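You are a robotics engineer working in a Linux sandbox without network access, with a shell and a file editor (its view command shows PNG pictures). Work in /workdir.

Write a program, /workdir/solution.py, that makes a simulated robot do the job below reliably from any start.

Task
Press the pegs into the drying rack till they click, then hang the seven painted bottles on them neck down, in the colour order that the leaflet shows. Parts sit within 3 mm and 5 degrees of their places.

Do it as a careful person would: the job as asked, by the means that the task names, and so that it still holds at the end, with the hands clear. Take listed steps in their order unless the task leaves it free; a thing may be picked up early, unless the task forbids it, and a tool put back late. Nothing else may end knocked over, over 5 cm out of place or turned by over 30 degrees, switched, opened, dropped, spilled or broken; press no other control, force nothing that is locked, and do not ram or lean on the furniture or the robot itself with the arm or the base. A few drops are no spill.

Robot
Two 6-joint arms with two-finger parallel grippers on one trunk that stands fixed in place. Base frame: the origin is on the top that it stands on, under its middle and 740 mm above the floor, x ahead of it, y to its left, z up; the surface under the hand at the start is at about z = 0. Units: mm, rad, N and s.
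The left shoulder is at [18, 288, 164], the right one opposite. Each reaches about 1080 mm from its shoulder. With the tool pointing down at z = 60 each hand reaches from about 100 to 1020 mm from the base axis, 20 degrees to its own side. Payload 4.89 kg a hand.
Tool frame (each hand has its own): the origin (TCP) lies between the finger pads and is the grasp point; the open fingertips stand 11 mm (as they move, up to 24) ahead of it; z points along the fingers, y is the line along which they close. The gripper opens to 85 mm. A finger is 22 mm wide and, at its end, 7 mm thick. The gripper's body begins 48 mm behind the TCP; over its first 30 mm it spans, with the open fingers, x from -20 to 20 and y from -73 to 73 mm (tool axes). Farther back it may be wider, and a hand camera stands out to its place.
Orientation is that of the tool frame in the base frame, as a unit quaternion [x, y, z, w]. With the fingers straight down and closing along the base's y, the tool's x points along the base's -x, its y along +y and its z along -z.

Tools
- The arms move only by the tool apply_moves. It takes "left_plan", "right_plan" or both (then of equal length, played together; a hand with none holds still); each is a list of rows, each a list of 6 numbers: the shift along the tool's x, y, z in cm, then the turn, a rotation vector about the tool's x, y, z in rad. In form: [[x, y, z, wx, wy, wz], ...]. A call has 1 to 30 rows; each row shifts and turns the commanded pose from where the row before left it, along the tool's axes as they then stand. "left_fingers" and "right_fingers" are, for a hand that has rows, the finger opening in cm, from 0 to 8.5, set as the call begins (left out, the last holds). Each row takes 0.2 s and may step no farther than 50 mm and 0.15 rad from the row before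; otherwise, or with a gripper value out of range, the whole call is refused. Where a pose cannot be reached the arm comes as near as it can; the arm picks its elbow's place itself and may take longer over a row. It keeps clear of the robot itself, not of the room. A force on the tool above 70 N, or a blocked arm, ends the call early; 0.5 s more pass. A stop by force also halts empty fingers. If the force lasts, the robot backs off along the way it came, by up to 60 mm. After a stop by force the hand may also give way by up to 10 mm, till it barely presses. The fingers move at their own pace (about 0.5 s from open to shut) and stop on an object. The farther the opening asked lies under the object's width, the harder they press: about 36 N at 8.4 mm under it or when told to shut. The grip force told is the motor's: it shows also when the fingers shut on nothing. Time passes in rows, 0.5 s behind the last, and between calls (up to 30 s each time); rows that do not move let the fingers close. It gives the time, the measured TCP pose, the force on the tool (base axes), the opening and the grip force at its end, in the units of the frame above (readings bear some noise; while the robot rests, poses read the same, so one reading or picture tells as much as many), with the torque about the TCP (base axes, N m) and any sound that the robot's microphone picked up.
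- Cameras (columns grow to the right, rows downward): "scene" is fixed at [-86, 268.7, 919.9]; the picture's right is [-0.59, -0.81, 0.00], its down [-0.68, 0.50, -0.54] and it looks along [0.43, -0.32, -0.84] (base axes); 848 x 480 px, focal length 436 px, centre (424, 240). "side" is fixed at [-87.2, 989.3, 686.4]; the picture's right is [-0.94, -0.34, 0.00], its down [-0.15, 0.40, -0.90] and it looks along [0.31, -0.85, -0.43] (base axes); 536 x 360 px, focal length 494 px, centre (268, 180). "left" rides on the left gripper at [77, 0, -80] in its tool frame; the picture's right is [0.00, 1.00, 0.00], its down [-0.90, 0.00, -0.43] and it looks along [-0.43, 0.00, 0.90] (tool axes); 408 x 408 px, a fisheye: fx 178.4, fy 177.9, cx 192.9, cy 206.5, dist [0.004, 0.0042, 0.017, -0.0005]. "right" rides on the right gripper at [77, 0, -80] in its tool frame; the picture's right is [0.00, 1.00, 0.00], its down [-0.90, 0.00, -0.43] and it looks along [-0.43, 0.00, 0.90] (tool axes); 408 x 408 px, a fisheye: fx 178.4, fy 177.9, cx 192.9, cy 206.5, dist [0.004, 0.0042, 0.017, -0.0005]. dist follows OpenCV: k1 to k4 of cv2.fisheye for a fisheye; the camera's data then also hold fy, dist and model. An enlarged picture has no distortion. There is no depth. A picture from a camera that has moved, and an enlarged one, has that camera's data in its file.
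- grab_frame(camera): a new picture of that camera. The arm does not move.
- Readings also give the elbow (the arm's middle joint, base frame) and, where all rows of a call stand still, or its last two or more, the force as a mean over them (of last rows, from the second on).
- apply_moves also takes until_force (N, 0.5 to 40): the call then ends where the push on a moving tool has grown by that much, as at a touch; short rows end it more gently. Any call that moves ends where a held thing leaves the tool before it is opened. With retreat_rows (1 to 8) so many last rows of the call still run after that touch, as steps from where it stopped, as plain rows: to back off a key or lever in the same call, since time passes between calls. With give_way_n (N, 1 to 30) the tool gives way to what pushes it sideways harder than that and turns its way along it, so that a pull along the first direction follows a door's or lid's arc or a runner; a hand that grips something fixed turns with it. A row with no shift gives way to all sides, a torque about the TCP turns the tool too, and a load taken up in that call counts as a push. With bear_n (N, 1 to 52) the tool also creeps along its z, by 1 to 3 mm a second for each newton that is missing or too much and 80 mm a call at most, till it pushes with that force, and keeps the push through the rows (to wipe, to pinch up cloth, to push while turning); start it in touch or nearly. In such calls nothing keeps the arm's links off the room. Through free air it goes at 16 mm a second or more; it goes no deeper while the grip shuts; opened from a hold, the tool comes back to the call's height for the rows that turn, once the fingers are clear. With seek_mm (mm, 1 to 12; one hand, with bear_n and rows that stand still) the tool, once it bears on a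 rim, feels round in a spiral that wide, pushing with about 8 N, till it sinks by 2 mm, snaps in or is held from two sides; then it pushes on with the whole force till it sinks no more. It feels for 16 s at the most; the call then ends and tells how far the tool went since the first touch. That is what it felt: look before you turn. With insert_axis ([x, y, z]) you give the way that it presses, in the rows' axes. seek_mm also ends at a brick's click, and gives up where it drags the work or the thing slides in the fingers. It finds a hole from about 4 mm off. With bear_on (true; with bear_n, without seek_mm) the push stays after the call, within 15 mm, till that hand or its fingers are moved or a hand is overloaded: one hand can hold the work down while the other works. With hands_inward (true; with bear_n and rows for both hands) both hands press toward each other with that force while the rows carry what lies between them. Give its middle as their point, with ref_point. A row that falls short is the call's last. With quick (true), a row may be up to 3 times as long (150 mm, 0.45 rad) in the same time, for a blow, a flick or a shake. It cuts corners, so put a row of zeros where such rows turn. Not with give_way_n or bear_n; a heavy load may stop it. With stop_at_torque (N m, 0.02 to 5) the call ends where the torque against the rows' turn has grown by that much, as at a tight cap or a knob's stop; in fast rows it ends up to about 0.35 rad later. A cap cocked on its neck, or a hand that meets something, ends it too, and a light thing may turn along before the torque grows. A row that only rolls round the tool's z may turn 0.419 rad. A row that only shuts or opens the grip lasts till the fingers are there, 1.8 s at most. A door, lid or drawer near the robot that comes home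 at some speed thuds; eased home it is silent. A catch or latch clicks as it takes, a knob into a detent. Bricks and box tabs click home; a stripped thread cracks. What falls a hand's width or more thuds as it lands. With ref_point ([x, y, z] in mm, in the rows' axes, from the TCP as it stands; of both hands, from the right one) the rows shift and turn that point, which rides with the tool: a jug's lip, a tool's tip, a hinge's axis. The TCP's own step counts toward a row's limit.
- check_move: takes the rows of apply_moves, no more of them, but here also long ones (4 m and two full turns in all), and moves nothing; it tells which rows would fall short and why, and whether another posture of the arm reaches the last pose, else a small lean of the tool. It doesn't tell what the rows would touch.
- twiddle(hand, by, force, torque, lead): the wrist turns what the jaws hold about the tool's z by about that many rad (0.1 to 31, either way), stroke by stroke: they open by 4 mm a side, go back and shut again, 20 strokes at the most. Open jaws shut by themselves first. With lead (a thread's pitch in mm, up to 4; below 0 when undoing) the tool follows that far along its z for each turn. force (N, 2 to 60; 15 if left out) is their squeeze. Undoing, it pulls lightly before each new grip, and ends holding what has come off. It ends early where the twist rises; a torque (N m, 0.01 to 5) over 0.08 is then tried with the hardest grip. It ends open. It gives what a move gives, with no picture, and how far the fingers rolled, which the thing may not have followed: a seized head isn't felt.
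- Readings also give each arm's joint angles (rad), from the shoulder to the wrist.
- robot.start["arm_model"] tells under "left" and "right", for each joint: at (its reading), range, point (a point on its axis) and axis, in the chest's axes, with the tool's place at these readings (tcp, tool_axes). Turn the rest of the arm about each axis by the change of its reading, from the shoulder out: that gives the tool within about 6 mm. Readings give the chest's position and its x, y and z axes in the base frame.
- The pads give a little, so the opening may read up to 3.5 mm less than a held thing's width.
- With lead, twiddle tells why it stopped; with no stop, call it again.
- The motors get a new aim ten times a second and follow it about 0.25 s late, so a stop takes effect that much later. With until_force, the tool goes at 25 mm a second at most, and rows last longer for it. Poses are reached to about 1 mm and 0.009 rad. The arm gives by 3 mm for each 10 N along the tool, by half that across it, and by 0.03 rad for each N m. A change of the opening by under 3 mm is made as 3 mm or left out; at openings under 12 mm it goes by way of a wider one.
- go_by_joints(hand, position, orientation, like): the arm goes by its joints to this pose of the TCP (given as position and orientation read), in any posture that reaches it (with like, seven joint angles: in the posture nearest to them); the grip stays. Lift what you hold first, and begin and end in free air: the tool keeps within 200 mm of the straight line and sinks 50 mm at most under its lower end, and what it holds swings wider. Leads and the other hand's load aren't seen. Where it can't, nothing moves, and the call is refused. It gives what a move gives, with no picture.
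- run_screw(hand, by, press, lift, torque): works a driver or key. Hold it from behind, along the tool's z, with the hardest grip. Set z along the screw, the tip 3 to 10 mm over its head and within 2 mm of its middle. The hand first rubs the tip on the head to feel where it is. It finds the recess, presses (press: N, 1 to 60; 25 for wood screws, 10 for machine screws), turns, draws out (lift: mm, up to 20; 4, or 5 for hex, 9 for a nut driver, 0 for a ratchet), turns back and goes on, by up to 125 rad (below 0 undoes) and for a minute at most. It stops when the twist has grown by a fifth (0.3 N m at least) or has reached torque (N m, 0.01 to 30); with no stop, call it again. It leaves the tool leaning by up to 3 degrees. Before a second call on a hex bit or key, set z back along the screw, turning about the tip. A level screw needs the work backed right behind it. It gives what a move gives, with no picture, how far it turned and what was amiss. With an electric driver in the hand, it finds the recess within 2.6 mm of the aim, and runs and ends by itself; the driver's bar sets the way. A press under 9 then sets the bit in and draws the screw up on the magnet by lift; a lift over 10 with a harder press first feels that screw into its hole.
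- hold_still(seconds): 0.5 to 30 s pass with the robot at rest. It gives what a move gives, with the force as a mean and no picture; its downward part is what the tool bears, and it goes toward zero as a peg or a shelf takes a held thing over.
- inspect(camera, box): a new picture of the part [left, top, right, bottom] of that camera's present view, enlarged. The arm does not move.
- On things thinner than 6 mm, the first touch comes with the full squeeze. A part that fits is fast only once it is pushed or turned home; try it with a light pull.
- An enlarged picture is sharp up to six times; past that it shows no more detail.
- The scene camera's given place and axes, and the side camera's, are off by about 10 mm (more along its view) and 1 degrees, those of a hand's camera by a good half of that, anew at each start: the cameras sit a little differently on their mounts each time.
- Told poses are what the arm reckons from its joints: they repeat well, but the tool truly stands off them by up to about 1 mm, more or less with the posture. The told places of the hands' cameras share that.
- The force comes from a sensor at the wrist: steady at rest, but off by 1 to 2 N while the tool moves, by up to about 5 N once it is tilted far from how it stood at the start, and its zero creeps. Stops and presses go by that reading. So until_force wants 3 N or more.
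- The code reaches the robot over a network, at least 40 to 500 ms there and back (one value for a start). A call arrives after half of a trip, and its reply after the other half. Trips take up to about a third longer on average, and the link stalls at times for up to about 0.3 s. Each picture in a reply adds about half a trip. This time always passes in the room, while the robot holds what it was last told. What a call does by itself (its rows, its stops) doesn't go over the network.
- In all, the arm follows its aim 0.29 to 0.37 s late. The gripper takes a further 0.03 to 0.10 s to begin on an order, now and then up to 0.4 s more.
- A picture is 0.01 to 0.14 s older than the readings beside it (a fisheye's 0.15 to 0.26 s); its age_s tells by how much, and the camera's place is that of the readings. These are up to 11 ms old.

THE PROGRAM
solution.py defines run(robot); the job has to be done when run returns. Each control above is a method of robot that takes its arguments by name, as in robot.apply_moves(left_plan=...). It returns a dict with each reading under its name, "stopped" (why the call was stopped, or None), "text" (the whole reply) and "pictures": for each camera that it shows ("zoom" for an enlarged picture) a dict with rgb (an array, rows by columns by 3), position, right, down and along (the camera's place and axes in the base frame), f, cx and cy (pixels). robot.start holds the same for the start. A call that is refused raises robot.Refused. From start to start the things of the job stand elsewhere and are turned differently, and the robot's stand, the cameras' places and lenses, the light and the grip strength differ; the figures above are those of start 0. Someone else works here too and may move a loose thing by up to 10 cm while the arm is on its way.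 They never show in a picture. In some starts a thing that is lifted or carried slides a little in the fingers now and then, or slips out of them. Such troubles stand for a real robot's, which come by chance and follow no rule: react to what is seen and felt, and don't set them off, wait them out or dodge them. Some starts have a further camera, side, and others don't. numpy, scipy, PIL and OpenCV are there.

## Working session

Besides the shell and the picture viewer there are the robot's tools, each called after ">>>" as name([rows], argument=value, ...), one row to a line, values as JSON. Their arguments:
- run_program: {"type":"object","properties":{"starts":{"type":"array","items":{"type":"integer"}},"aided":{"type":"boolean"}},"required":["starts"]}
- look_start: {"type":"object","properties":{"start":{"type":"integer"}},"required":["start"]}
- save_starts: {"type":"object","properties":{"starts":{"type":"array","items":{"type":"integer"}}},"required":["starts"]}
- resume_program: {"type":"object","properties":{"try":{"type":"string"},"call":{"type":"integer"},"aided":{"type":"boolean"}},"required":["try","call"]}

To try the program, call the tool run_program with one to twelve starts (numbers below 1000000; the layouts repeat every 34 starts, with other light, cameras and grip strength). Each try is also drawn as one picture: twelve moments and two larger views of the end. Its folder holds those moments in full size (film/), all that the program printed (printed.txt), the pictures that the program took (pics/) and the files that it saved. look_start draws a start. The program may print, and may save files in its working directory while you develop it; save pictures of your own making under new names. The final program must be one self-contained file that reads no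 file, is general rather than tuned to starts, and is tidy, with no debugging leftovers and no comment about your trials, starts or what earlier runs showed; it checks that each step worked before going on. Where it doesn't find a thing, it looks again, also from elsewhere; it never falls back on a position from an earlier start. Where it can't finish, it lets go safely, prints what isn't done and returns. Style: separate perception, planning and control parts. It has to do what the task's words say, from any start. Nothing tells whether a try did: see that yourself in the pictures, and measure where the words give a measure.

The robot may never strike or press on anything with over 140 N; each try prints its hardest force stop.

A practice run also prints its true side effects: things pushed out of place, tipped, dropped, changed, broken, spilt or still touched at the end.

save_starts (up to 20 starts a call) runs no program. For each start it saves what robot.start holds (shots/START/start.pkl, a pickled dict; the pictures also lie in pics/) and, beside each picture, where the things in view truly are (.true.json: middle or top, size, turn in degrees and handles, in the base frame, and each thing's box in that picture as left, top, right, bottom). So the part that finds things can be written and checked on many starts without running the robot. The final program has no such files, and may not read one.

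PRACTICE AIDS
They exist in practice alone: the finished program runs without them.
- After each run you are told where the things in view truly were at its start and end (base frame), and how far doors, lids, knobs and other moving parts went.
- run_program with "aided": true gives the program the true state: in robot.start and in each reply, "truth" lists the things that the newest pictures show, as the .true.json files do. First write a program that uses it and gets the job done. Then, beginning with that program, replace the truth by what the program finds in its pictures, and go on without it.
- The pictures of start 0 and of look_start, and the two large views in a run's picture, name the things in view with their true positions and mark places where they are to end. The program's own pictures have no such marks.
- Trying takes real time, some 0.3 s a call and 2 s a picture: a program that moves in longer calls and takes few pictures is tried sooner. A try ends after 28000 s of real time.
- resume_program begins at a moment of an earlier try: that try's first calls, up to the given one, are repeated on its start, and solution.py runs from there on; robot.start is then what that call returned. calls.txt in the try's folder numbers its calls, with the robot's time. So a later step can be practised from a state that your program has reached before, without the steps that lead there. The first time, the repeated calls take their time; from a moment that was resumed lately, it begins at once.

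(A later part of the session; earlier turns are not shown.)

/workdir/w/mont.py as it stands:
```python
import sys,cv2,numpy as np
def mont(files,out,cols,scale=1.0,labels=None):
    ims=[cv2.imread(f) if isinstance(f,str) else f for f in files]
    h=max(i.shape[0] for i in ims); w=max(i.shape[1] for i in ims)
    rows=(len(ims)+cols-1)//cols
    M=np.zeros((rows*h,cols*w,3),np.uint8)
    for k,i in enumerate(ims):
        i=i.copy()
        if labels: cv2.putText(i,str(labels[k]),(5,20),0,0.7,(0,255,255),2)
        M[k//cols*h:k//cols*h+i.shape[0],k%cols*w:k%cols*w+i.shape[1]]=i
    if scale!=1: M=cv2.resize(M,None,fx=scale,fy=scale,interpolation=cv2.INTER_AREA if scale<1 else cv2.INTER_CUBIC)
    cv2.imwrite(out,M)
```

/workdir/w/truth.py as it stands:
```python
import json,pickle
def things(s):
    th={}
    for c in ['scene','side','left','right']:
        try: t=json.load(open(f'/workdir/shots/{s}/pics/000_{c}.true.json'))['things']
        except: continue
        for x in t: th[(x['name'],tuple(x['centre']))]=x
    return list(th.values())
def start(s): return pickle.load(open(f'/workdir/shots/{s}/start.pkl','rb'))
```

View /workdir/w/a.png

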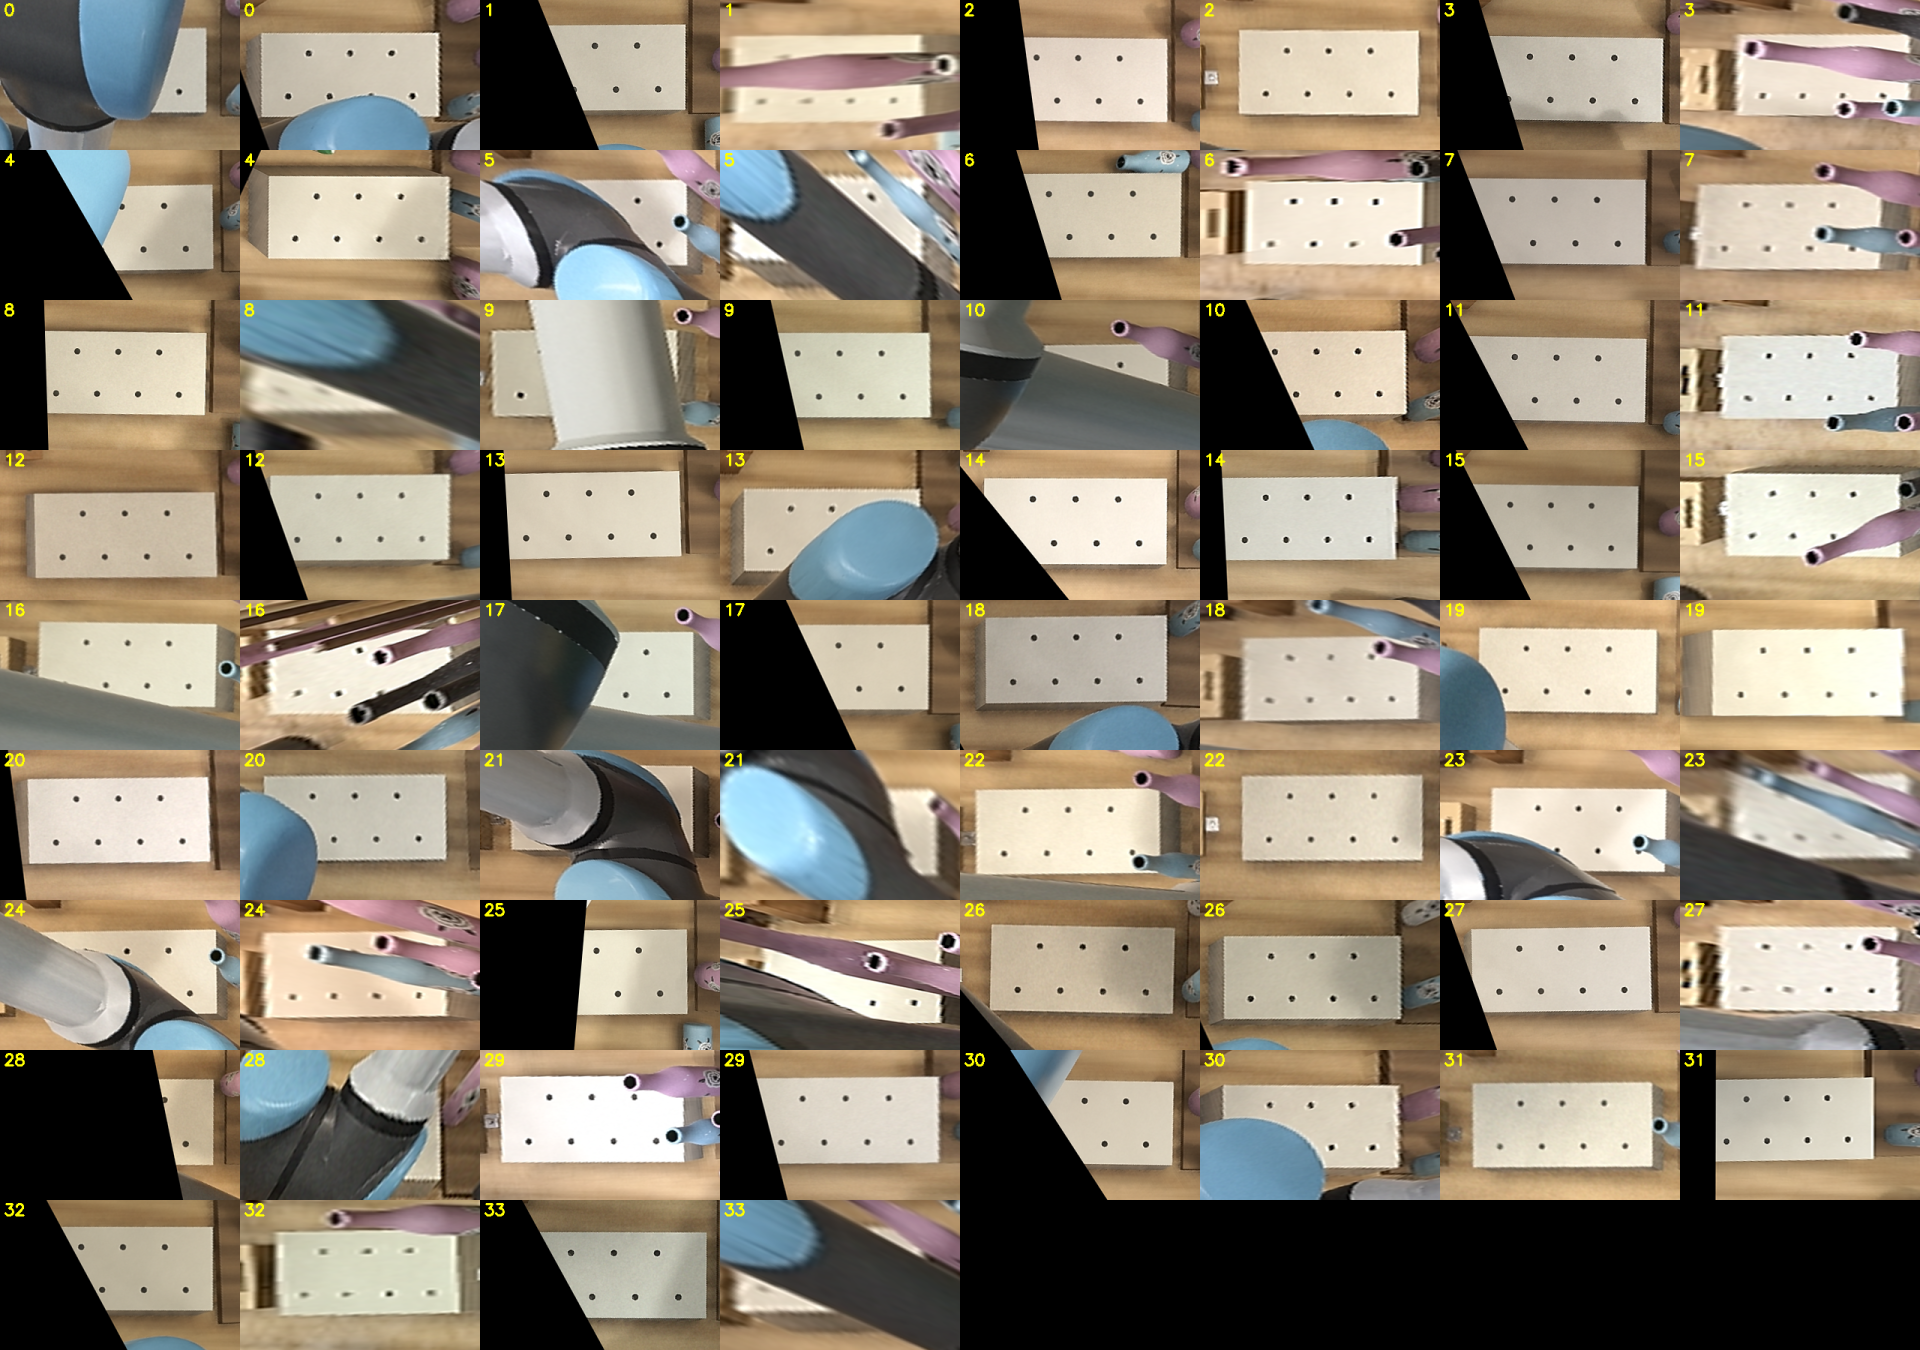

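```bash
cd /workdir; python3 - <<'E'
import sys; sys.path.insert(0,'w')
from truth import *
for s in range(34):
    for x in things(s):
        if 'peg' in x['name'] and (x['tilt']>0 or x['centre'][0] not in (410,460)): print(s,x)
    n=len([x for x in things(s) if 'peg' in x['name']])
    if n!=7: print(s,n)
E
cat > solution.py <<'E'
import numpy as np, time, pickle, cv2
def run(robot):
    print([m for m in dir(robot) if not m.startswith('_')])
    def show(tag,r,t0):
        print('==',tag,'real',round(time.time()-t0,2)); print(r['text']); print({k:(type(v).__name__) for k,v in r.items() if k not in ('text',)}); print({k:{a:(b.shape if a=='rgb' else b) for a,b in v.items()} for k,v in r.get('pictures',{}).items()})
    t=time.time(); r=robot.apply_moves(left_plan=[[4,0,-1,0,0,0]]*5); show('move',r,t)
    t=time.time(); r=robot.grab_frame(camera='left'); show('grab',r,t)
    t=time.time(); r=robot.inspect(camera='left',box=[140,100,260,220]); show('inspect',r,t)
    t=time.time(); r=robot.inspect(camera='scene',box=[380,290,500,460]); show('inspect',r,t)
    t=time.time(); r=robot.inspect(camera='scene',box=[150,180,320,460]); show('inspect',r,t)
    t=time.time(); r=robot.check_move(left_plan=[[15,20,10,0,0,0],[0,0,10,0,0,0],[10,0,0,0,0,0]]); show('check',r,t)
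    t=time.time(); r=robot.go_by_joints(hand='left',position=[330,250,300],orientation=[0,1,0,0]); show('gbj',r,t)
    t=time.time(); r=robot.inspect(camera='left',box=[60,0,340,280]); show('inspect',r,t)
    t=time.time(); r=robot.inspect(camera='left',box=[0,0,408,408]); show('inspect',r,t)
    t=time.time(); r=robot.hold_still(seconds=0.5); show('hold',r,t)
E
```

```text
18 {'name': 'short peg', 'centre': [461.0, 101.0, 80.0], 'size': [10.0, 10.0, 135.0], 'yaw': -93.0, 'tilt': 0, 'foot_top_z': [12.0, 147.0], 'box': [345, 81, 395, 124]}
18 {'name': 'short peg', 'centre': [457.0, 17.0, 80.0], 'size': [10.0, 10.0, 135.0], 'yaw': -93.0, 'tilt': 0, 'foot_top_z': [12.0, 147.0], 'box': [311, 60, 381, 116]}
18 {'name': 'short peg', 'centre': [454.0, -25.0, 80.0], 'size': [10.0, 10.0, 135.0], 'yaw': -93.0, 'tilt': 0, 'foot_top_z': [12.0, 147.0], 'box': [292, 53, 362, 108]}
18 {'name': 'short peg', 'centre': [448.0, -150.0, 80.0], 'size': [10.0, 10.0, 135.0], 'yaw': -93.0, 'tilt': 0, 'foot_top_z': [12.0, 147.0], 'box': [228, 37, 272, 79]}
18 {'name': 'long peg', 'centre': [459.0, 59.0, 95.0], 'size': [10.0, 10.0, 165.0], 'yaw': -93.0, 'tilt': 0, 'foot_top_z': [12.0, 177.0], 'box': [328, 67, 395, 123]}
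18 {'name': 'long peg', 'centre': [452.0, -66.0, 95.0], 'size': [10.0, 10.0, 165.0], 'yaw': -93.0, 'tilt': 0, 'foot_top_z': [12.0, 177.0], 'box': [268, 31, 362, 107]}
18 {'name': 'long peg', 'centre': [450.0, -108.0, 95.0], 'size': [10.0, 10.0, 165.0], 'yaw': -93.0, 'tilt': 0, 'foot_top_z': [12.0, 177.0], 'box': [248, 26, 330, 94]}
20 {'name': 'short peg', 'centre': [447.0, 0.0, 80.0], 'size': [10.0, 10.0, 135.0], 'yaw': -88.0, 'tilt': 0, 'foot_top_z': [12.0, 147.0], 'box': [373, 135, 400, 149]}
20 {'name': 'short peg', 'centre': [449.0, -84.0, 80.0], 'size': [10.0, 10.0, 135.0], 'yaw': -88.0, 'tilt': 0, 'foot_top_z': [12.0, 147.0], 'box': [354, 125, 392, 147]}
20 {'name': 'short peg', 'centre': [450.0, -126.0, 80.0], 'size': [10.0, 10.0, 135.0], 'yaw': -88.0, 'tilt': 0, 'foot_top_z': [12.0, 147.0], 'box': [345, 126, 382, 144]}
20 {'name': 'short peg', 'centre': [454.0, -252.0, 80.0], 'size': [10.0, 10.0, 135.0], 'yaw': -88.0, 'tilt': 0, 'foot_top_z': [12.0, 147.0], 'box': [308, 115, 346, 135]}
20 {'name': 'long peg', 'centre': [448.0, -42.0, 95.0], 'size': [10.0, 10.0, 165.0], 'yaw': -88.0, 'tilt': 0, 'foot_top_z': [12.0, 177.0], 'box': [363, 127, 400, 149]}
20 {'name': 'long peg', 'centre': [451.0, -168.0, 95.0], 'size': [10.0, 10.0, 165.0], 'yaw': -88.0, 'tilt': 0, 'foot_top_z': [12.0, 177.0], 'box': [332, 117, 384, 145]}
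20 {'name': 'long peg', 'centre': [453.0, -210.0, 95.0], 'size': [10.0, 10.0, 165.0], 'yaw': -88.0, 'tilt': 0, 'foot_top_z': [12.0, 177.0], 'box': [321, 114, 371, 142]}
32 {'name': 'short peg', 'centre': [446.0, 104.0, 80.0], 'size': [10.0, 10.0, 135.0], 'yaw': -88.0, 'tilt': 0, 'foot_top_z': [12.0, 147.0]}
32 {'name': 'short peg', 'centre': [449.0, 20.0, 80.0], 'size': [10.0, 10.0, 135.0], 'yaw': -88.0, 'tilt': 0, 'foot_top_z': [12.0, 147.0], 'box': [366, 74, 388, 96]}
32 {'name': 'short peg', 'centre': [451.0, -22.0, 80.0], 'size': [10.0, 10.0, 135.0], 'yaw': -88.0, 'tilt': 0, 'foot_top_z': [12.0, 147.0], 'box': [350, 60, 388, 97]}
32 {'name': 'short peg', 'centre': [456.0, -148.0, 80.0], 'size': [10.0, 10.0, 135.0], 'yaw': -88.0, 'tilt': 0, 'foot_top_z': [12.0, 147.0], 'box': [294, 22, 376, 93]}
32 {'name': 'long peg', 'centre': [447.0, 62.0, 95.0], 'size': [10.0, 10.0, 165.0], 'yaw': -88.0, 'tilt': 0, 'foot_top_z': [12.0, 177.0], 'box': [380, 86, 387, 94]}
32 {'name': 'long peg', 'centre': [452.0, -64.0, 95.0], 'size': [10.0, 10.0, 165.0], 'yaw': -88.0, 'tilt': 0, 'foot_top_z': [12.0, 177.0], 'box': [332, 45, 388, 97]}
32 {'name': 'long peg', 'centre': [454.0, -106.0, 95.0], 'size': [10.0, 10.0, 165.0], 'yaw': -88.0, 'tilt': 0, 'foot_top_z': [12.0, 177.0], 'box': [311, 29, 388, 98]}
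```

>>> run_program(starts=[12], aided=true)

```text
start 12: the program ran to its end; ended at 5 s after 10 calls; force stops 0; side effects: none; picture: runs/004_start12/film.png
truly, at the start (base frame, mm): mini bottle middle [240.0, -93.0, 59.0], turned 88.0 degrees; mini bottle middle [221.0, -182.0, 59.0], turned 38.0 degrees; mini bottle middle [219.0, 88.0, 59.0], turned 22.0 degrees; mini bottle middle [236.0, -8.0, 59.0], turned -176.0 degrees; cordial bottle middle [339.0, -163.0, 74.0], turned 92.0 degrees; cordial bottle middle [386.0, 105.0, 74.0], turned -14.0 degrees; cordial bottle middle [451.0, -288.0, 24.0], turned 175.0 degrees; short peg middle [460.0, 101.0, 80.0], turned -90.0 degrees; short peg middle [460.0, 17.0, 80.0], turned -90.0 degrees; short peg middle [460.0, -25.0, 80.0], turned -90.0 degrees; short peg middle [460.0, -151.0, 80.0], turned -90.0 degrees; long peg middle [460.0, 59.0, 95.0], turned -90.0 degrees; long peg middle [460.0, -67.0, 95.0], turned -90.0 degrees; long peg middle [460.0, -109.0, 95.0], turned -90.0 degrees; drying rack leaflet middle [626.0, 260.0, 133.0], turned -90.0 degrees; bottle board middle [350.0, -25.0, 22.0], turned -90.0 degrees
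truly, at the end (base frame, mm): mini bottle middle [240.0, -93.0, 59.0], turned 88.0 degrees; mini bottle middle [221.0, -182.0, 59.0], turned 38.0 degrees; mini bottle middle [219.0, 88.0, 59.0], turned 22.0 degrees; mini bottle middle [236.0, -8.0, 59.0], turned -176.0 degrees; cordial bottle middle [339.0, -163.0, 74.0], turned 92.0 degrees; cordial bottle middle [386.0, 105.0, 74.0], turned -14.0 degrees; cordial bottle middle [451.0, -288.0, 24.0], turned 175.0 degrees; short peg middle [460.0, 101.0, 80.0], turned -90.0 degrees; short peg middle [460.0, 17.0, 80.0], turned -90.0 degrees; short peg middle [460.0, -25.0, 80.0], turned -90.0 degrees; short peg middle [460.0, -151.0, 80.0], turned -90.0 degrees; long peg middle [460.0, 59.0, 95.0], turned -90.0 degrees; long peg middle [460.0, -67.0, 95.0], turned -90.0 degrees; long peg middle [460.0, -109.0, 95.0], turned -90.0 degrees; drying rack middle [280.0, 315.0, 14.0], turned -90.0 degrees; fingertip dauber middle [432.0, 475.0, 50.0], turned -90.0 degrees
right_gripper_force': 'float', 'right_joint angles': 'list', 'right_elbow': 'list', 'chest position': 'list', 'chest axes': 'list', 'truth': 'list', 'pictures': 'dict'}
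{}
== inspect real 0.57
0.53 times; it has an f, cx and cy of its own
{'stopped': 'NoneType', '0.53 times; it has an f, cx and cy of its own': 'str', 'truth': 'list', 'pictures': 'dict'}
{'zoom': {'position': array([253.7, 251.2, 381.4]), 'right': array([-5.e-04,  1.e+00, -4.e-04]), 'down': array([9.034e-01, 6.000e-04, 4.287e-01]), 'along': array([ 4.287e-01, -2.000e-04, -9.034e-01]), 'f': 95.1, 'cx': 203.8, 'cy': 203.8, 'age_s': 0.24, 'rgb': (408, 408, 3)}}
== inspect real 0.47
0.53 times; it has an f, cx and cy of its own
{'stopped': 'NoneType', '0.53 times; it has an f, cx and cy of its own': 'str', 'truth': 'list', 'pictures': 'dict'}
{'zoom': {'position': array([253.7, 251.1, 381.4]), 'right': array([-5.e-04,  1.e+00,  2.e-04]), 'down': array([9.033e-01, 3.000e-04, 4.289e-01]), 'along': array([ 4.289e-01,  3.000e-04, -9.033e-01]), 'f': 95.1, 'cx': 203.8, 'cy': 203.8, 'age_s': 0.21, 'rgb': (408, 408, 3)}}
== hold real 1.15
time: 4.8
left_position: [330.0, 249.6, 300.4]
left_orientation: [0.0, 1.0, 0.0, 0.0]
left_wrist_force: [0.6, -0.7, 0.2]
left_mean force: [0.5, -0.8, 0.23]
left_torque: [0.1, 0.06, 0.01]
left_finger_gap: 85.2
left_gripper_force: 0.0
left_joint angles: [0.129, -0.496, 0.0, 2.056, 1.56, 1.571, 0.129]
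left_elbow: [-141.2, 439.1, 538.0]
right_position: [526.4, -194.2, 346.7]
right_orientation: [0.0, 1.0, 0.0, 0.0]
right_wrist_force: [0.0, 0.1, -0.2]
right_mean force: [-0.02, 0.0, -0.11]
right_torque: [-0.01, 0.0, 0.0]
right_finger_gap: 85.2
right_gripper_force: 0.1
right_joint angles: [0.188, 0.019, 0.0, 1.552, 1.571, 1.571, 0.188]
right_elbow: [67.0, -412.1, 588.9]
chest position: [0.0, -0.1, 164.0]
chest axes: [[1.0, 0.0, 0.0], [0.0, 1.0, 0.0], [0.0, 0.0, 1.0]]
{'stopped': 'NoneType', 'time': 'float', 'left_position': 'list', 'left_orientation': 'list', 'left_wrist_force': 'list', 'left_mean force': 'list', 'left_torque': 'list', 'left_finger_gap': 'float', 'left_gripper_force': 'float', 'left_joint angles': 'list', 'left_elbow': 'list', 'right_position': 'list', 'right_orientation': 'list', 'right_wrist_force': 'list', 'right_mean force': 'list', 'right_torque': 'list', 'right_finger_gap': 'float', 'right_gripper_force': 'float', 'right_joint angles': 'list', 'right_elbow': 'list', 'chest position': 'list', 'chest axes': 'list', 'truth': 'list', 'pictures': 'dict'}
{}
```

```bash
cd /workdir/runs/004_start12; ls . pics film; cat calls.txt; grep -v "^left_\|^right_\|^chest\|^{'stopped" printed.txt | cut -c1-600 | head -40
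```

```text
.:
calls.txt
film
film.png
pics
printed.txt
solution.py

film:
00_0s.png
01_0s.png
02_0s.png
03_0s.png
04_0s.png
05_0s.png
06_5s.png
07_5s.png
08_5s.png
09_5s.png
10_5s.png
11_5s.png

pics:
000_left.json
000_left.png
000_right.json
000_right.png
000_scene.json
000_scene.png
000_side.json
000_side.png
002_left.json
002_left.png
003_zoom.json
003_zoom.png
004_zoom.json
004_zoom.png
005_zoom.json
005_zoom.png
008_zoom.json
008_zoom.png
009_zoom.json
009_zoom.png
1 1.9 s apply_moves
2 1.9 s grab_frame
3 2.0 s inspect
4 2.1 s inspect
5 2.1 s inspect
6 2.2 s check_move
7 3.6 s go_by_joints
8 3.6 s inspect
9 3.7 s inspect
10 4.8 s hold_still
['Refused', 'start']
== move real 1.65
time: 1.9
left joints allow a turn about the tool's z of: [3.316, -2.618]
{}
== grab real 0.67
taken
{'left': {'position': array([261.6, 157.6, 493.7]), 'right': array([-4.0e-04,  1.0e+00,  1.4e-03]), 'down': array([ 9.029e-01, -3.000e-04,  4.300e-01]), 'along': array([ 0.43  ,  0.0015, -0.9029]), 'f': 178.4, 'cx': 192.9, 'cy': 206.5, 'fy': 177.9, 'dist': array([ 0.004 ,  0.0042,  0.017 , -0.0005]), 'model': 'fisheye', 'age_s': 0.223, 'rgb': (408, 408, 3)}}
== inspect real 0.44
2.86 times; it has an f, cx and cy of its own
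{'zoom': {'position': array([261.7, 157.6, 493.7]), 'right': array([-3.0e-04,  1.0e+00,  1.4e-03]), 'down': array([ 9.030e-01, -3.000e-04,  4.297e-01]), 'along': array([ 0.4297,  0.0015, -0.903 ]), 'f': 510.3, 'cx': 177.7, 'cy': 366.8, 'age_s': 0.226, 'rgb': (408, 408, 3)}}
== inspect real 0.56
2.82 times; it has an f, cx and cy of its own
{'zoom': {'position': array([ 296.9,  992. , 1023.7]), 'right': array([-0.9996,  0.0273,  0.    ]), 'down': array([ 0.0192,  0.7029, -0.711 ]), 'along': array([-0.0194, -0.7107, -0.7032]), 'f': 1861.8, 'cx': 378.8, 'cy': -141.2, 'age_s': 0.038, 'rgb': (480, 848, 3)}}
== inspect real 0.58
1.71 times; it has an f, cx and cy of its own
{'zoom': {'position': array([ 296.9,  992. , 1023.7]), 'right': array([-0.9996,  0.0273,  0.    ]), 'down': array([ 0.0192,  0.7029, -0.711 ]), 'along': array([-0.0194, -0.7107, -0.7032]), 'f': 1130.4, 'cx': 726.9, 'cy': 102.9, 'age_s': 0.028, 'rgb': (480, 848, 3)}}
== check real 0.29
left hand would fall short: row 1, 2, 3 (row 1: the arm would meet the robot's body; short by 4.0 mm and 0.0 rad; no clear posture reaches the last pose from here)
{}
== gbj real 1.46
time: 3.6
{}
== inspect real 0.57
0.53 times; it has an f, cx and cy of its own
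{'zoom': {'position': array([253.7, 251.2, 381.4]), 'right': array([-5.e-04,  1.e+00, -4.e-04]), 'down': array([9.034e-01, 6.000e-04, 4.287e-01]), 'along': array([ 4.287e-01, -2.000e-04, -9.034e-01]), 'f': 95.1, 'cx': 203.8, 'cy': 203.8, 'age_s': 0.24, 'rgb': (408, 408, 3)}}
== inspect real 0.47
0.53 times; it has an f, cx and cy of its own
{'zoom': {'position': array([253.7, 251.1, 381.4]), 'right': array([-5.e-04,  1.e+00,  2.e-04]), 'down': array([9.033e-01, 3.000e-04, 4.289e-01]), 'along': array([ 4.289e-01,  3.000e-04, -9.033e-01]), 'f': 95.1, 'cx': 203.8, 'cy': 203.8, 'age_s': 0.21, 'rgb': (408, 408, 3)}}
== hold real 1.15
time: 4.8
{}
```

```bash
cd /workdir; python3 -c "
import sys; sys.path.insert(0,'w')
from mont import *
p='runs/004_start12/pics/'
mont([p+'002_left.png',p+'003_zoom.png',p+'008_zoom.png',p+'009_zoom.png'],'w/a.png',4,1.1)
mont([p+'004_zoom.png',p+'005_zoom.png'],'w/b.png',2,1)
"; cat runs/004_start12/printed.txt | grep -A3 "== check"
```

```text
== check real 0.29
left hand would fall short: row 1, 2, 3 (row 1: the arm would meet the robot's body; short by 4.0 mm and 0.0 rad; no clear posture reaches the last pose from here)
{'stopped': 'NoneType', 'left hand would fall short': 'str', 'truth': 'list', 'pictures': 'dict'}
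{}
```

View /workdir/w/a.png

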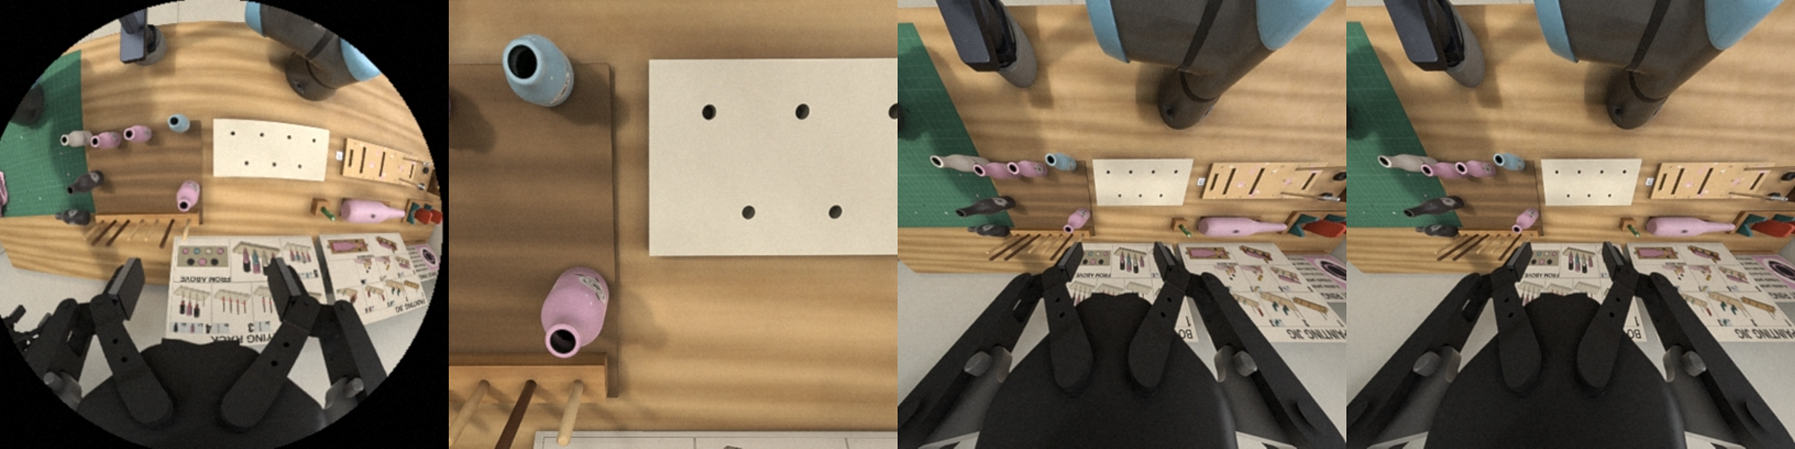

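View /workdir/w/b.png

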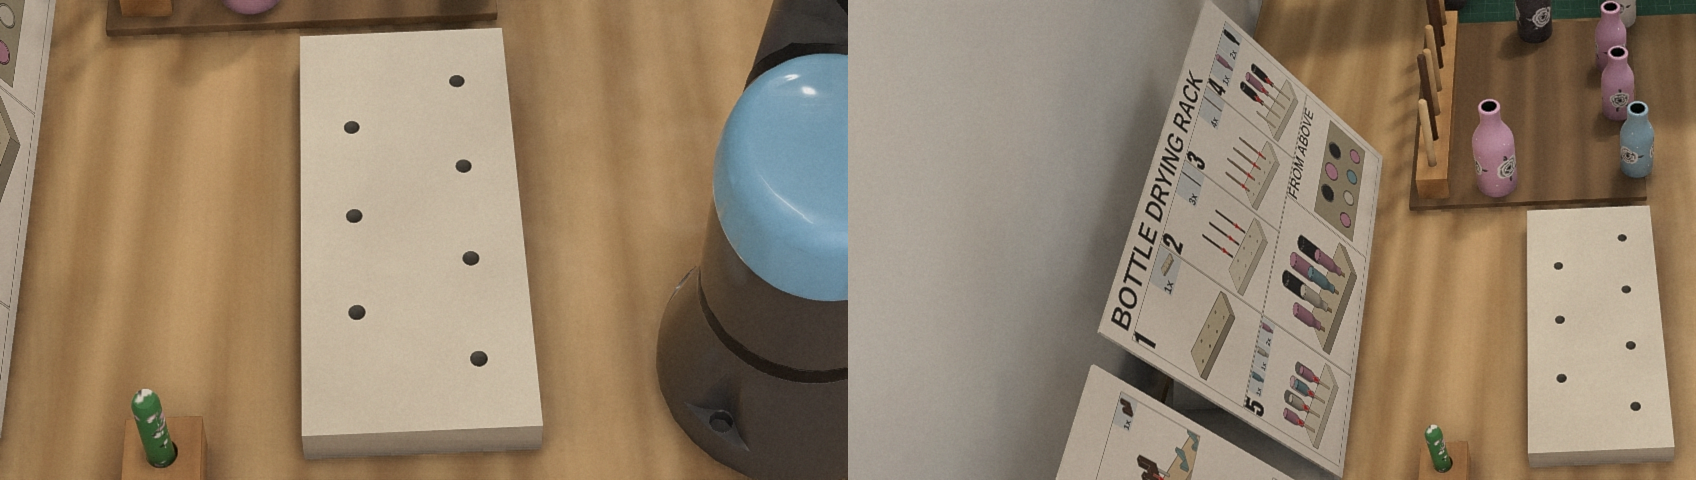

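```bash
cd /workdir; mkdir -p src; cat > src/a_head.py <<'E'
"""Press the pegs into the drying rack and hang the painted bottles on them, neck down.

Units are mm, rad, N and s. A pose is a 4 x 4 matrix in the base frame.
"""
import itertools
from dataclasses import dataclass, field, replace

import cv2
import numpy as np
from scipy import ndimage, optimize
from scipy.spatial.transform import Rotation

X, Y, Z = np.eye(3)
HANDS = ("left", "right")


class Trouble(Exception):
    """A step did not work out."""


def unit(v):
    v = np.asarray(v, float)
    return v / np.maximum(np.linalg.norm(v, axis=-1, keepdims=True), 1e-12)


def dot(a, b):
    return np.sum(np.multiply(a, b), axis=-1)


def norm(v):
    return np.linalg.norm(v, axis=-1)


def heading(angle):
    """The level unit vector(s) at that angle from the base's x."""
    return np.stack([np.cos(angle), np.sin(angle), np.zeros_like(angle)], -1)


def pose_of(position, x, z):
    """Pose(s) from an origin, a z axis and an x axis that is made square to it."""
    position, x, z = np.broadcast_arrays(np.asarray(position, float), x, unit(z))
    x = unit(x - dot(x, z)[..., None] * z)
    pose = np.zeros(z.shape[:-1] + (4, 4))
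    pose[..., :3, :] = np.stack([x, np.cross(z, x), z, position], -1)
    pose[..., 3, 3] = 1
    return pose


def pose_from_vector(vector):
    """The pose with a shift vector[:3] and a rotation vector vector[3:6]."""
    pose = np.eye(4)
    pose[:3, :3] = Rotation.from_rotvec(vector[3:6]).as_matrix()
    pose[:3, 3] = vector[:3]
    return pose


def step_between(start, end):
    """Shift and rotation vector that lead from one pose to the other, in the first one's axes."""
    step = np.linalg.inv(start) @ end
    return np.r_[step[:3, 3], Rotation.from_matrix(step[:3, :3]).as_rotvec()]


def shifted(pose, shift):
    pose = np.array(pose)
    pose[..., :3, 3] += shift
    return pose


def place(pose, points):
    return np.asarray(points) @ pose[:3, :3].T + pose[:3, 3]


def across(axis):
    """Two unit vectors square to the axis and to each other; the first one is level."""
    first = X if abs(axis[2]) > 0.999 else np.cross(Z, axis)
    first = unit(first - dot(first, axis) * axis)
    return first, np.cross(axis, first)


def angle_between(a, b):
    return np.arccos(np.clip(dot(unit(a), unit(b)), -1, 1))
E
cat > w/kin.py <<'E'
class Arm:
    """Kinematics of one arm, in its elbow-up posture. Joint vectors hold its six moving joints."""

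    MOVING = [0, 1, 3, 4, 5, 6]

    def __init__(self, model, chest):
        points, axes = np.array(model["point"]), np.array(model["axis"])
        self.base = points[0] + chest
        self.sense = np.sign(axes[0][2])
        self.limits = np.array(model["range"])[self.MOVING]
        inward = self.sense * axes[1]
        self.shoulder_offset, self.elbow_offset, self.wrist_offset = (points[[1, 3, 5]] - points[0]) @ inward
        self.upper = norm(np.cross(points[3] - points[1], inward))
        self.fore = norm(np.cross(points[4] - points[3], inward))
        self.wrist = abs(dot(points[6] - points[5], axes[5]))
        self.hand = abs(dot(model["tcp"] - points[5], axes[6]))

    def skeleton(self, q):
        q = np.asarray(q, float)
        ahead = heading(self.sense * q[..., 0])
        inward = self.sense * np.cross(Z, ahead)
        def leaning(angle):
            return np.sin(angle)[..., None] * ahead + np.cos(angle)[..., None] * Z
        pitch = q[..., 1] + q[..., 2] - q[..., 3]
        upper, fore, link = leaning(q[..., 1]), leaning(q[..., 1] + q[..., 2]), leaning(pitch + np.pi / 2)
        z = -leaning(pitch) * np.sin(q[..., 4:5]) + inward * np.cos(q[..., 4:5])
        x = -link * np.cos(q[..., 5:6]) - self.sense * np.cross(z, link) * np.sin(q[..., 5:6])
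        elbow = self.base + self.upper * upper
        wrist = elbow + self.fore * fore
        centre = wrist + self.wrist_offset * inward + self.wrist * link
        return inward, elbow, wrist, link, centre, pose_of(centre + self.hand * z, x, z)

    def pose(self, q):
        return self.skeleton(q)[-1]

    def joints(self, pose):
        x, z = pose[..., :3, 0], pose[..., :3, 2]
        centre = pose[..., :3, 3] - self.hand * z - self.base
        with np.errstate(invalid="ignore"):
            pan = np.arctan2(centre[..., 1], centre[..., 0]) - self.sense * np.arcsin(self.wrist_offset / norm(centre[..., :2]))
            ahead = heading(pan)
            bend = np.arccos(np.clip(self.sense * dot(z, np.cross(Z, ahead)), -1, 1))
            pitch = np.arctan2(-dot(z, ahead), -z[..., 2])
            link = np.cos(pitch)[..., None] * ahead - np.sin(pitch)[..., None] * Z
            out, up = dot(centre - self.wrist * link, ahead), (centre - self.wrist * link)[..., 2]
            elbow = np.arccos((out ** 2 + up ** 2 - self.upper ** 2 - self.fore ** 2) / (2 * self.upper * self.fore))
        lift = np.arctan2(out, up) - np.arctan2(self.fore * np.sin(elbow), self.upper + self.fore * np.cos(elbow))
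        roll = np.arctan2(-self.sense * dot(x, np.cross(z, link)), -dot(x, link))
        q = np.stack([self.sense * pan, lift, elbow, lift + elbow - pitch, bend, roll], -1)
        middle = self.limits.mean(1)
        return (q - middle + np.pi) % (2 * np.pi) - np.pi + middle
E
cat > w/basic.py <<'E'
import pickle
def tcp(r,h):
    T=np.eye(4); T[:3,:3]=Rotation.from_quat(r[h+'_orientation']).as_matrix(); T[:3,3]=r[h+'_position']; return T
class B:
    def __init__(s,robot):
        s.robot=robot; s.r=robot.start; s.arms={h:Arm(robot.start['arm_model'][h],np.array(robot.start['chest position'])) for h in HANDS}; s.log=[]
    def T(s,h): return tcp(s.r,h)
    def q(s,h): return np.array(s.r[h+'_joint angles'])[Arm.MOVING]
    def call(s,**k):
        s.r=s.robot.apply_moves(**k)
        if s.r['stopped']: print('  STOP',s.r['stopped'])
        return s.r
    def rows(s,T0,Ts):
        out=[]
        for T in Ts:
            v=step_between(T0,T); out.append(list(np.r_[v[:3]/10,v[3:]])); T0=T
        return out
    def lin(s,h,T,step=40,**k):
        T0=s.T(h); v=step_between(T0,T); n=int(max(1,np.ceil(norm(v[:3])/step),np.ceil(norm(v[3:])/0.12)))
        Ts=[T0@pose_from_vector(v*(i+1)/n) for i in range(n)]
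        rows=s.rows(T0,Ts)
        for i in range(0,n,30): s.call(**{h+'_plan':rows[i:i+30]},**k)
        return s.r
    def gbj(s,h,T):
        q=s.arms[h].joints(T); like=list(np.insert(q,2,0))
        s.r=s.robot.go_by_joints(hand=h,position=list(T[:3,3]),orientation=list(Rotation.from_matrix(T[:3,:3]).as_quat()),like=like)
        if s.r['stopped']: print('  STOP',s.r['stopped'])
        return s.r
    def fingers(s,h,mm,n=3): return s.call(**{h+'_plan':[[0]*6]*n,h+'_fingers':mm/10})
    def pic(s,c,box=None,tag=''):
        r=s.robot.inspect(camera=c,box=box) if box else s.robot.grab_frame(camera=c)
        p=list(r['pictures'].values())[0]
        s.log.append(dict(tag=tag,cam=c,pic=p,state={k:v for k,v in s.r.items() if k not in('pictures','arm_model')},truth=r.get('truth')))
        return p
    def save(s): pickle.dump(s.log,open('log.pkl','wb'))
    def short(s,h):
        r=s.r; return f"t={r['time']} p={r[h+'_position']} F={r[h+'_wrist_force']} M={r[h+'_torque']} gap={r[h+'_finger_gap']} g={r[h+'_gripper_force']} "+' | '.join(l for l in r['text'].split('\n') if not l.startswith(('left_','right_','chest','time','left joints','right joints')))
def down(p,yaw=0,tilt=0):
    T=pose_of(p,-heading(np.array(yaw*1.0)),-Z)
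    return T@pose_from_vector([0,0,0,0,tilt,0])
E
cat src/a_head.py w/kin.py w/basic.py > w/lib0.py
python3 - <<'E'
import sys; sys.path.insert(0,'w')
from lib0 import *; from truth import *
for s in [0,14,30,31]:
    st=start(s)
    for h in HANDS:
        a=Arm(st['arm_model'][h],np.array(st['chest position']))
        q=np.array(st[h+'_joint angles'])[Arm.MOVING]; T=tcp(st,h)
        print(s,h,np.round(step_between(T,a.pose(q)),3),np.round(a.joints(T)-q,3),np.round(q,2))
print(vars(a))
rng=np.random.default_rng(0)
for h in HANDS:
    m=st['arm_model'][h]; a=Arm(m,np.array(st['chest position']))
    q=np.array([0.3,0.2,1.2,0.5,0.7,2.0]); q7=np.insert(q,2,0)
    T=np.eye(4); T[:3,:3]=np.array(m['tool_axes']).T; T[:3,3]=m['tcp']
    for i in range(6,-1,-1):
        R=Rotation.from_rotvec(np.array(m['axis'][i])*(q7[i]-m['at'][i])).as_matrix(); M=np.eye(4); M[:3,:3]=R; M[:3,3]=m['point'][i]-R@m['point'][i]; T=M@T
    T[:3,3]+=st['chest position']
    print(np.round(step_between(T,a.pose(q)),3),a.joints(a.pose(q)))
E
cat w/lib0.py - > solution.py <<'E'
def run(robot):
    b=B(robot)
    # side views of parts
    b.lin('right',down([450,-300,380]))
    b.lin('left',down([400,200,330]))
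    b.gbj('left',down([370,230,200],-np.pi/2+0.2,-0.5)); print(b.short('left'))
    b.pic('left')
    for box in ([130,100,250,220],[60,100,180,220],[200,100,320,220],[130,40,250,160]): b.pic('left',box)
    b.gbj('left',down([400,200,330]))
    for p in ([290,88,190],[440,105,220],[480,60,250],[330,245,120]):
        b.lin('left',down([p[0],p[1],300])); b.lin('left',down(p)); b.pic('left'); b.pic('left',[140,130,250,240]); b.lin('left',down([p[0],p[1],300]))
    # gripper seen from the other hand
    b.lin('left',down([450,200,400]))
    b.gbj('right',pose_of([450,-150,400],[0,0,1],[0.0,1,0.0])@pose_from_vector([0,0,0,0,0.44,0])); print(b.short('right'),b.q('right'))
    for yaw in (0,np.pi/2):
        b.lin('left',down([450,130,400],yaw))
        for w in (85,50,25,0):
            b.fingers('left',w); b.pic('right',[113,110,273,270],tag=f'grip {yaw} {w}'); print(b.short('left'))
    b.pic('right')
    # drift with empty rows
    for i in range(4): b.call(left_plan=[[0]*6]); print(b.short('left'))
    for i in range(4): b.call(left_plan=[[0.03,0,0,0,0,0]]); print(b.short('left'))
    b.save()
E
```

```text
0 left [-0.237  0.583  0.346 -0.001  0.002  0.   ] [ 0.001 -0.001  0.001  0.002 -0.     0.001] [0.31 0.15 1.51 1.66 1.57 0.31]
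0 right [ 0.175  0.261 -0.15   0.     0.     0.   ] [-0.001  0.     0.     0.    -0.    -0.001] [-0.14  0.06  1.59  1.65  1.57 -0.14]
14 left [ 0.366 -0.896 -0.049 -0.    -0.     0.   ] [-0.001 -0.001  0.002  0.001 -0.    -0.001] [0.63 0.52 1.12 1.64 1.57 0.63]
14 right [ 0.399 -0.384 -0.245 -0.001  0.    -0.001] [-3.617e+00  1.555e+00  7.470e-01  2.306e+00 -2.000e-03 -3.616e+00] [ 2.34 -1.41  0.78 -0.64  1.57  2.34]
30 left [ 0.408  0.218  0.033 -0.    -0.     0.   ] [-0.     0.001 -0.001 -0.    -0.    -0.   ] [0.62 0.28 1.48 1.76 1.57 0.62]
30 right [-0.136 -0.417 -0.481 -0.001  0.001 -0.   ] [-4.462e+00  6.600e-01  2.270e-01  8.890e-01  1.000e-03 -4.462e+00] [ 2.28 -1.45  1.84  0.39  1.57  2.28]
31 left [-0.401 -0.254 -0.294  0.001 -0.001  0.002] [ 0.    -0.     0.001 -0.    -0.     0.002] [0.75 0.18 1.46 1.63 1.57 0.75]
31 right [ 0.22  -0.287  0.065 -0.    -0.001  0.   ] [-3.827  1.304  0.458  1.766 -0.    -3.827] [ 2.18 -1.58  1.46 -0.13  1.57  2.18]
{'base': array([  60.2, -420. ,  164.1]), 'sense': np.float64(1.0), 'limits': array([[-2.96706,  2.96706],
       [-1.65806,  1.95477],
       [ 0.03491,  2.86234],
       [-1.15192,  4.76475],
       [-2.96706,  2.96706],
       [-3.05433,  3.05433]]), 'shoulder_offset': np.float64(137.96267999999998), 'elbow_offset': np.float64(7.034999999999958), 'wrist_offset': np.float64(134.01332999999997), 'upper': np.float64(425.01102395399965), 'fore': np.float64(392.0723903003441), 'wrist': np.float64(100.01016999999997), 'hand': np.float64(242.09296999999998)}
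[ 0.06  -0.104 -0.007 -0.    -0.     0.   ] [0.3 0.2 1.2 0.5 0.7 2. ]
[-0.     0.038  0.023  0.    -0.    -0.   ] [0.3 0.2 1.2 0.5 0.7 2. ]
```

>>> run_program(starts=[12], aided=true)

```text
start 12: the program crashed; ended at 28 s after 31 calls; force stops 0; side effects: none; picture: runs/005_start12/film.png
truly, at the start (base frame, mm): mini bottle middle [240.0, -93.0, 59.0], turned 88.0 degrees; mini bottle middle [221.0, -182.0, 59.0], turned 38.0 degrees; mini bottle middle [219.0, 88.0, 59.0], turned 22.0 degrees; mini bottle middle [236.0, -8.0, 59.0], turned -176.0 degrees; cordial bottle middle [339.0, -163.0, 74.0], turned 92.0 degrees; cordial bottle middle [386.0, 105.0, 74.0], turned -14.0 degrees; cordial bottle middle [451.0, -288.0, 24.0], turned 175.0 degrees; short peg middle [460.0, 101.0, 80.0], turned -90.0 degrees; short peg middle [460.0, 17.0, 80.0], turned -90.0 degrees; short peg middle [460.0, -25.0, 80.0], turned -90.0 degrees; short peg middle [460.0, -151.0, 80.0], turned -90.0 degrees; long peg middle [460.0, 59.0, 95.0], turned -90.0 degrees; long peg middle [460.0, -67.0, 95.0], turned -90.0 degrees; long peg middle [460.0, -109.0, 95.0], turned -90.0 degrees; drying rack leaflet middle [626.0, 260.0, 133.0], turned -90.0 degrees; bottle board middle [350.0, -25.0, 22.0], turned -90.0 degrees
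truly, at the end (base frame, mm): mini bottle middle [240.0, -93.0, 59.0], turned 88.0 degrees; mini bottle middle [221.0, -182.0, 59.0], turned 38.0 degrees; mini bottle middle [219.0, 88.0, 59.0], turned 22.0 degrees; mini bottle middle [236.0, -8.0, 59.0], turned -176.0 degrees; cordial bottle middle [339.0, -163.0, 74.0], turned 92.0 degrees; cordial bottle middle [386.0, 105.0, 74.0], turned -14.0 degrees; cordial bottle middle [451.0, -288.0, 24.0], turned 175.0 degrees; short peg middle [460.0, 101.0, 80.0], turned -90.0 degrees; short peg middle [460.0, 17.0, 80.0], turned -90.0 degrees; short peg middle [460.0, -25.0, 80.0], turned -90.0 degrees; short peg middle [460.0, -151.0, 80.0], turned -90.0 degrees; long peg middle [460.0, 59.0, 95.0], turned -90.0 degrees; long peg middle [460.0, -67.0, 95.0], turned -90.0 degrees; long peg middle [460.0, -109.0, 95.0], turned -90.0 degrees; drying rack leaflet middle [626.0, 260.0, 133.0], turned -90.0 degrees; drying rack middle [280.0, 315.0, 14.0], turned -90.0 degrees
t=5.9 p=[369.8, 230.5, 200.0] F=[0.7, -0.2, 0.4] M=[0.07, 0.09, -0.09] gap=85.2 g=0.0 
Traceback (most recent call last):
  File "solution.py", line 186, in run
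    b.gbj('right',pose_of([450,-150,400],[0,0,1],[0.0,1,0.0])@pose_from_vector([0,0,0,0,0.44,0])); print(b.short('right'),b.q('right'))
    ~~~~~^^^^^^^^^^^^^^^^^^^^^^^^^^^^^^^^^^^^^^^^^^^^^^^^^^^^^^^^^^^^^^^^^^^^^^^^^^^^^^^^^^^^^^^^
  File "solution.py", line 158, in gbj
    s.r=s.robot.go_by_joints(hand=h,position=list(T[:3,3]),orientation=list(Rotation.from_matrix(T[:3,:3]).as_quat()),like=like)
        ~~~~~~~~~~~~~~~~~~~~^^^^^^^^^^^^^^^^^^^^^^^^^^^^^^^^^^^^^^^^^^^^^^^^^^^^^^^^^^^^^^^^^^^^^^^^^^^^^^^^^^^^^^^^^^^^^^^^^^^^
Refused: it found no way there; nothing moved
```

```bash
cd /workdir; ls runs/005_start12/pics/*.png; python3 -c "
import sys,glob; sys.path.insert(0,'w')
from mont import *
f=[x for x in sorted(glob.glob('runs/005_start12/pics/*.png')) if '000_' not in x]
mont(f,'w/a.png',5,0.95)
"
```

```text
runs/005_start12/pics/000_left.png
runs/005_start12/pics/000_right.png
runs/005_start12/pics/000_scene.png
runs/005_start12/pics/000_side.png
runs/005_start12/pics/005_left.png
runs/005_start12/pics/006_zoom.png
runs/005_start12/pics/007_zoom.png
runs/005_start12/pics/008_zoom.png
runs/005_start12/pics/009_zoom.png
runs/005_start12/pics/014_left.png
runs/005_start12/pics/015_zoom.png
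runs/005_start12/pics/019_left.png
runs/005_start12/pics/020_zoom.png
runs/005_start12/pics/025_left.png
runs/005_start12/pics/026_zoom.png
runs/005_start12/pics/031_left.png
runs/005_start12/pics/032_zoom.png
```

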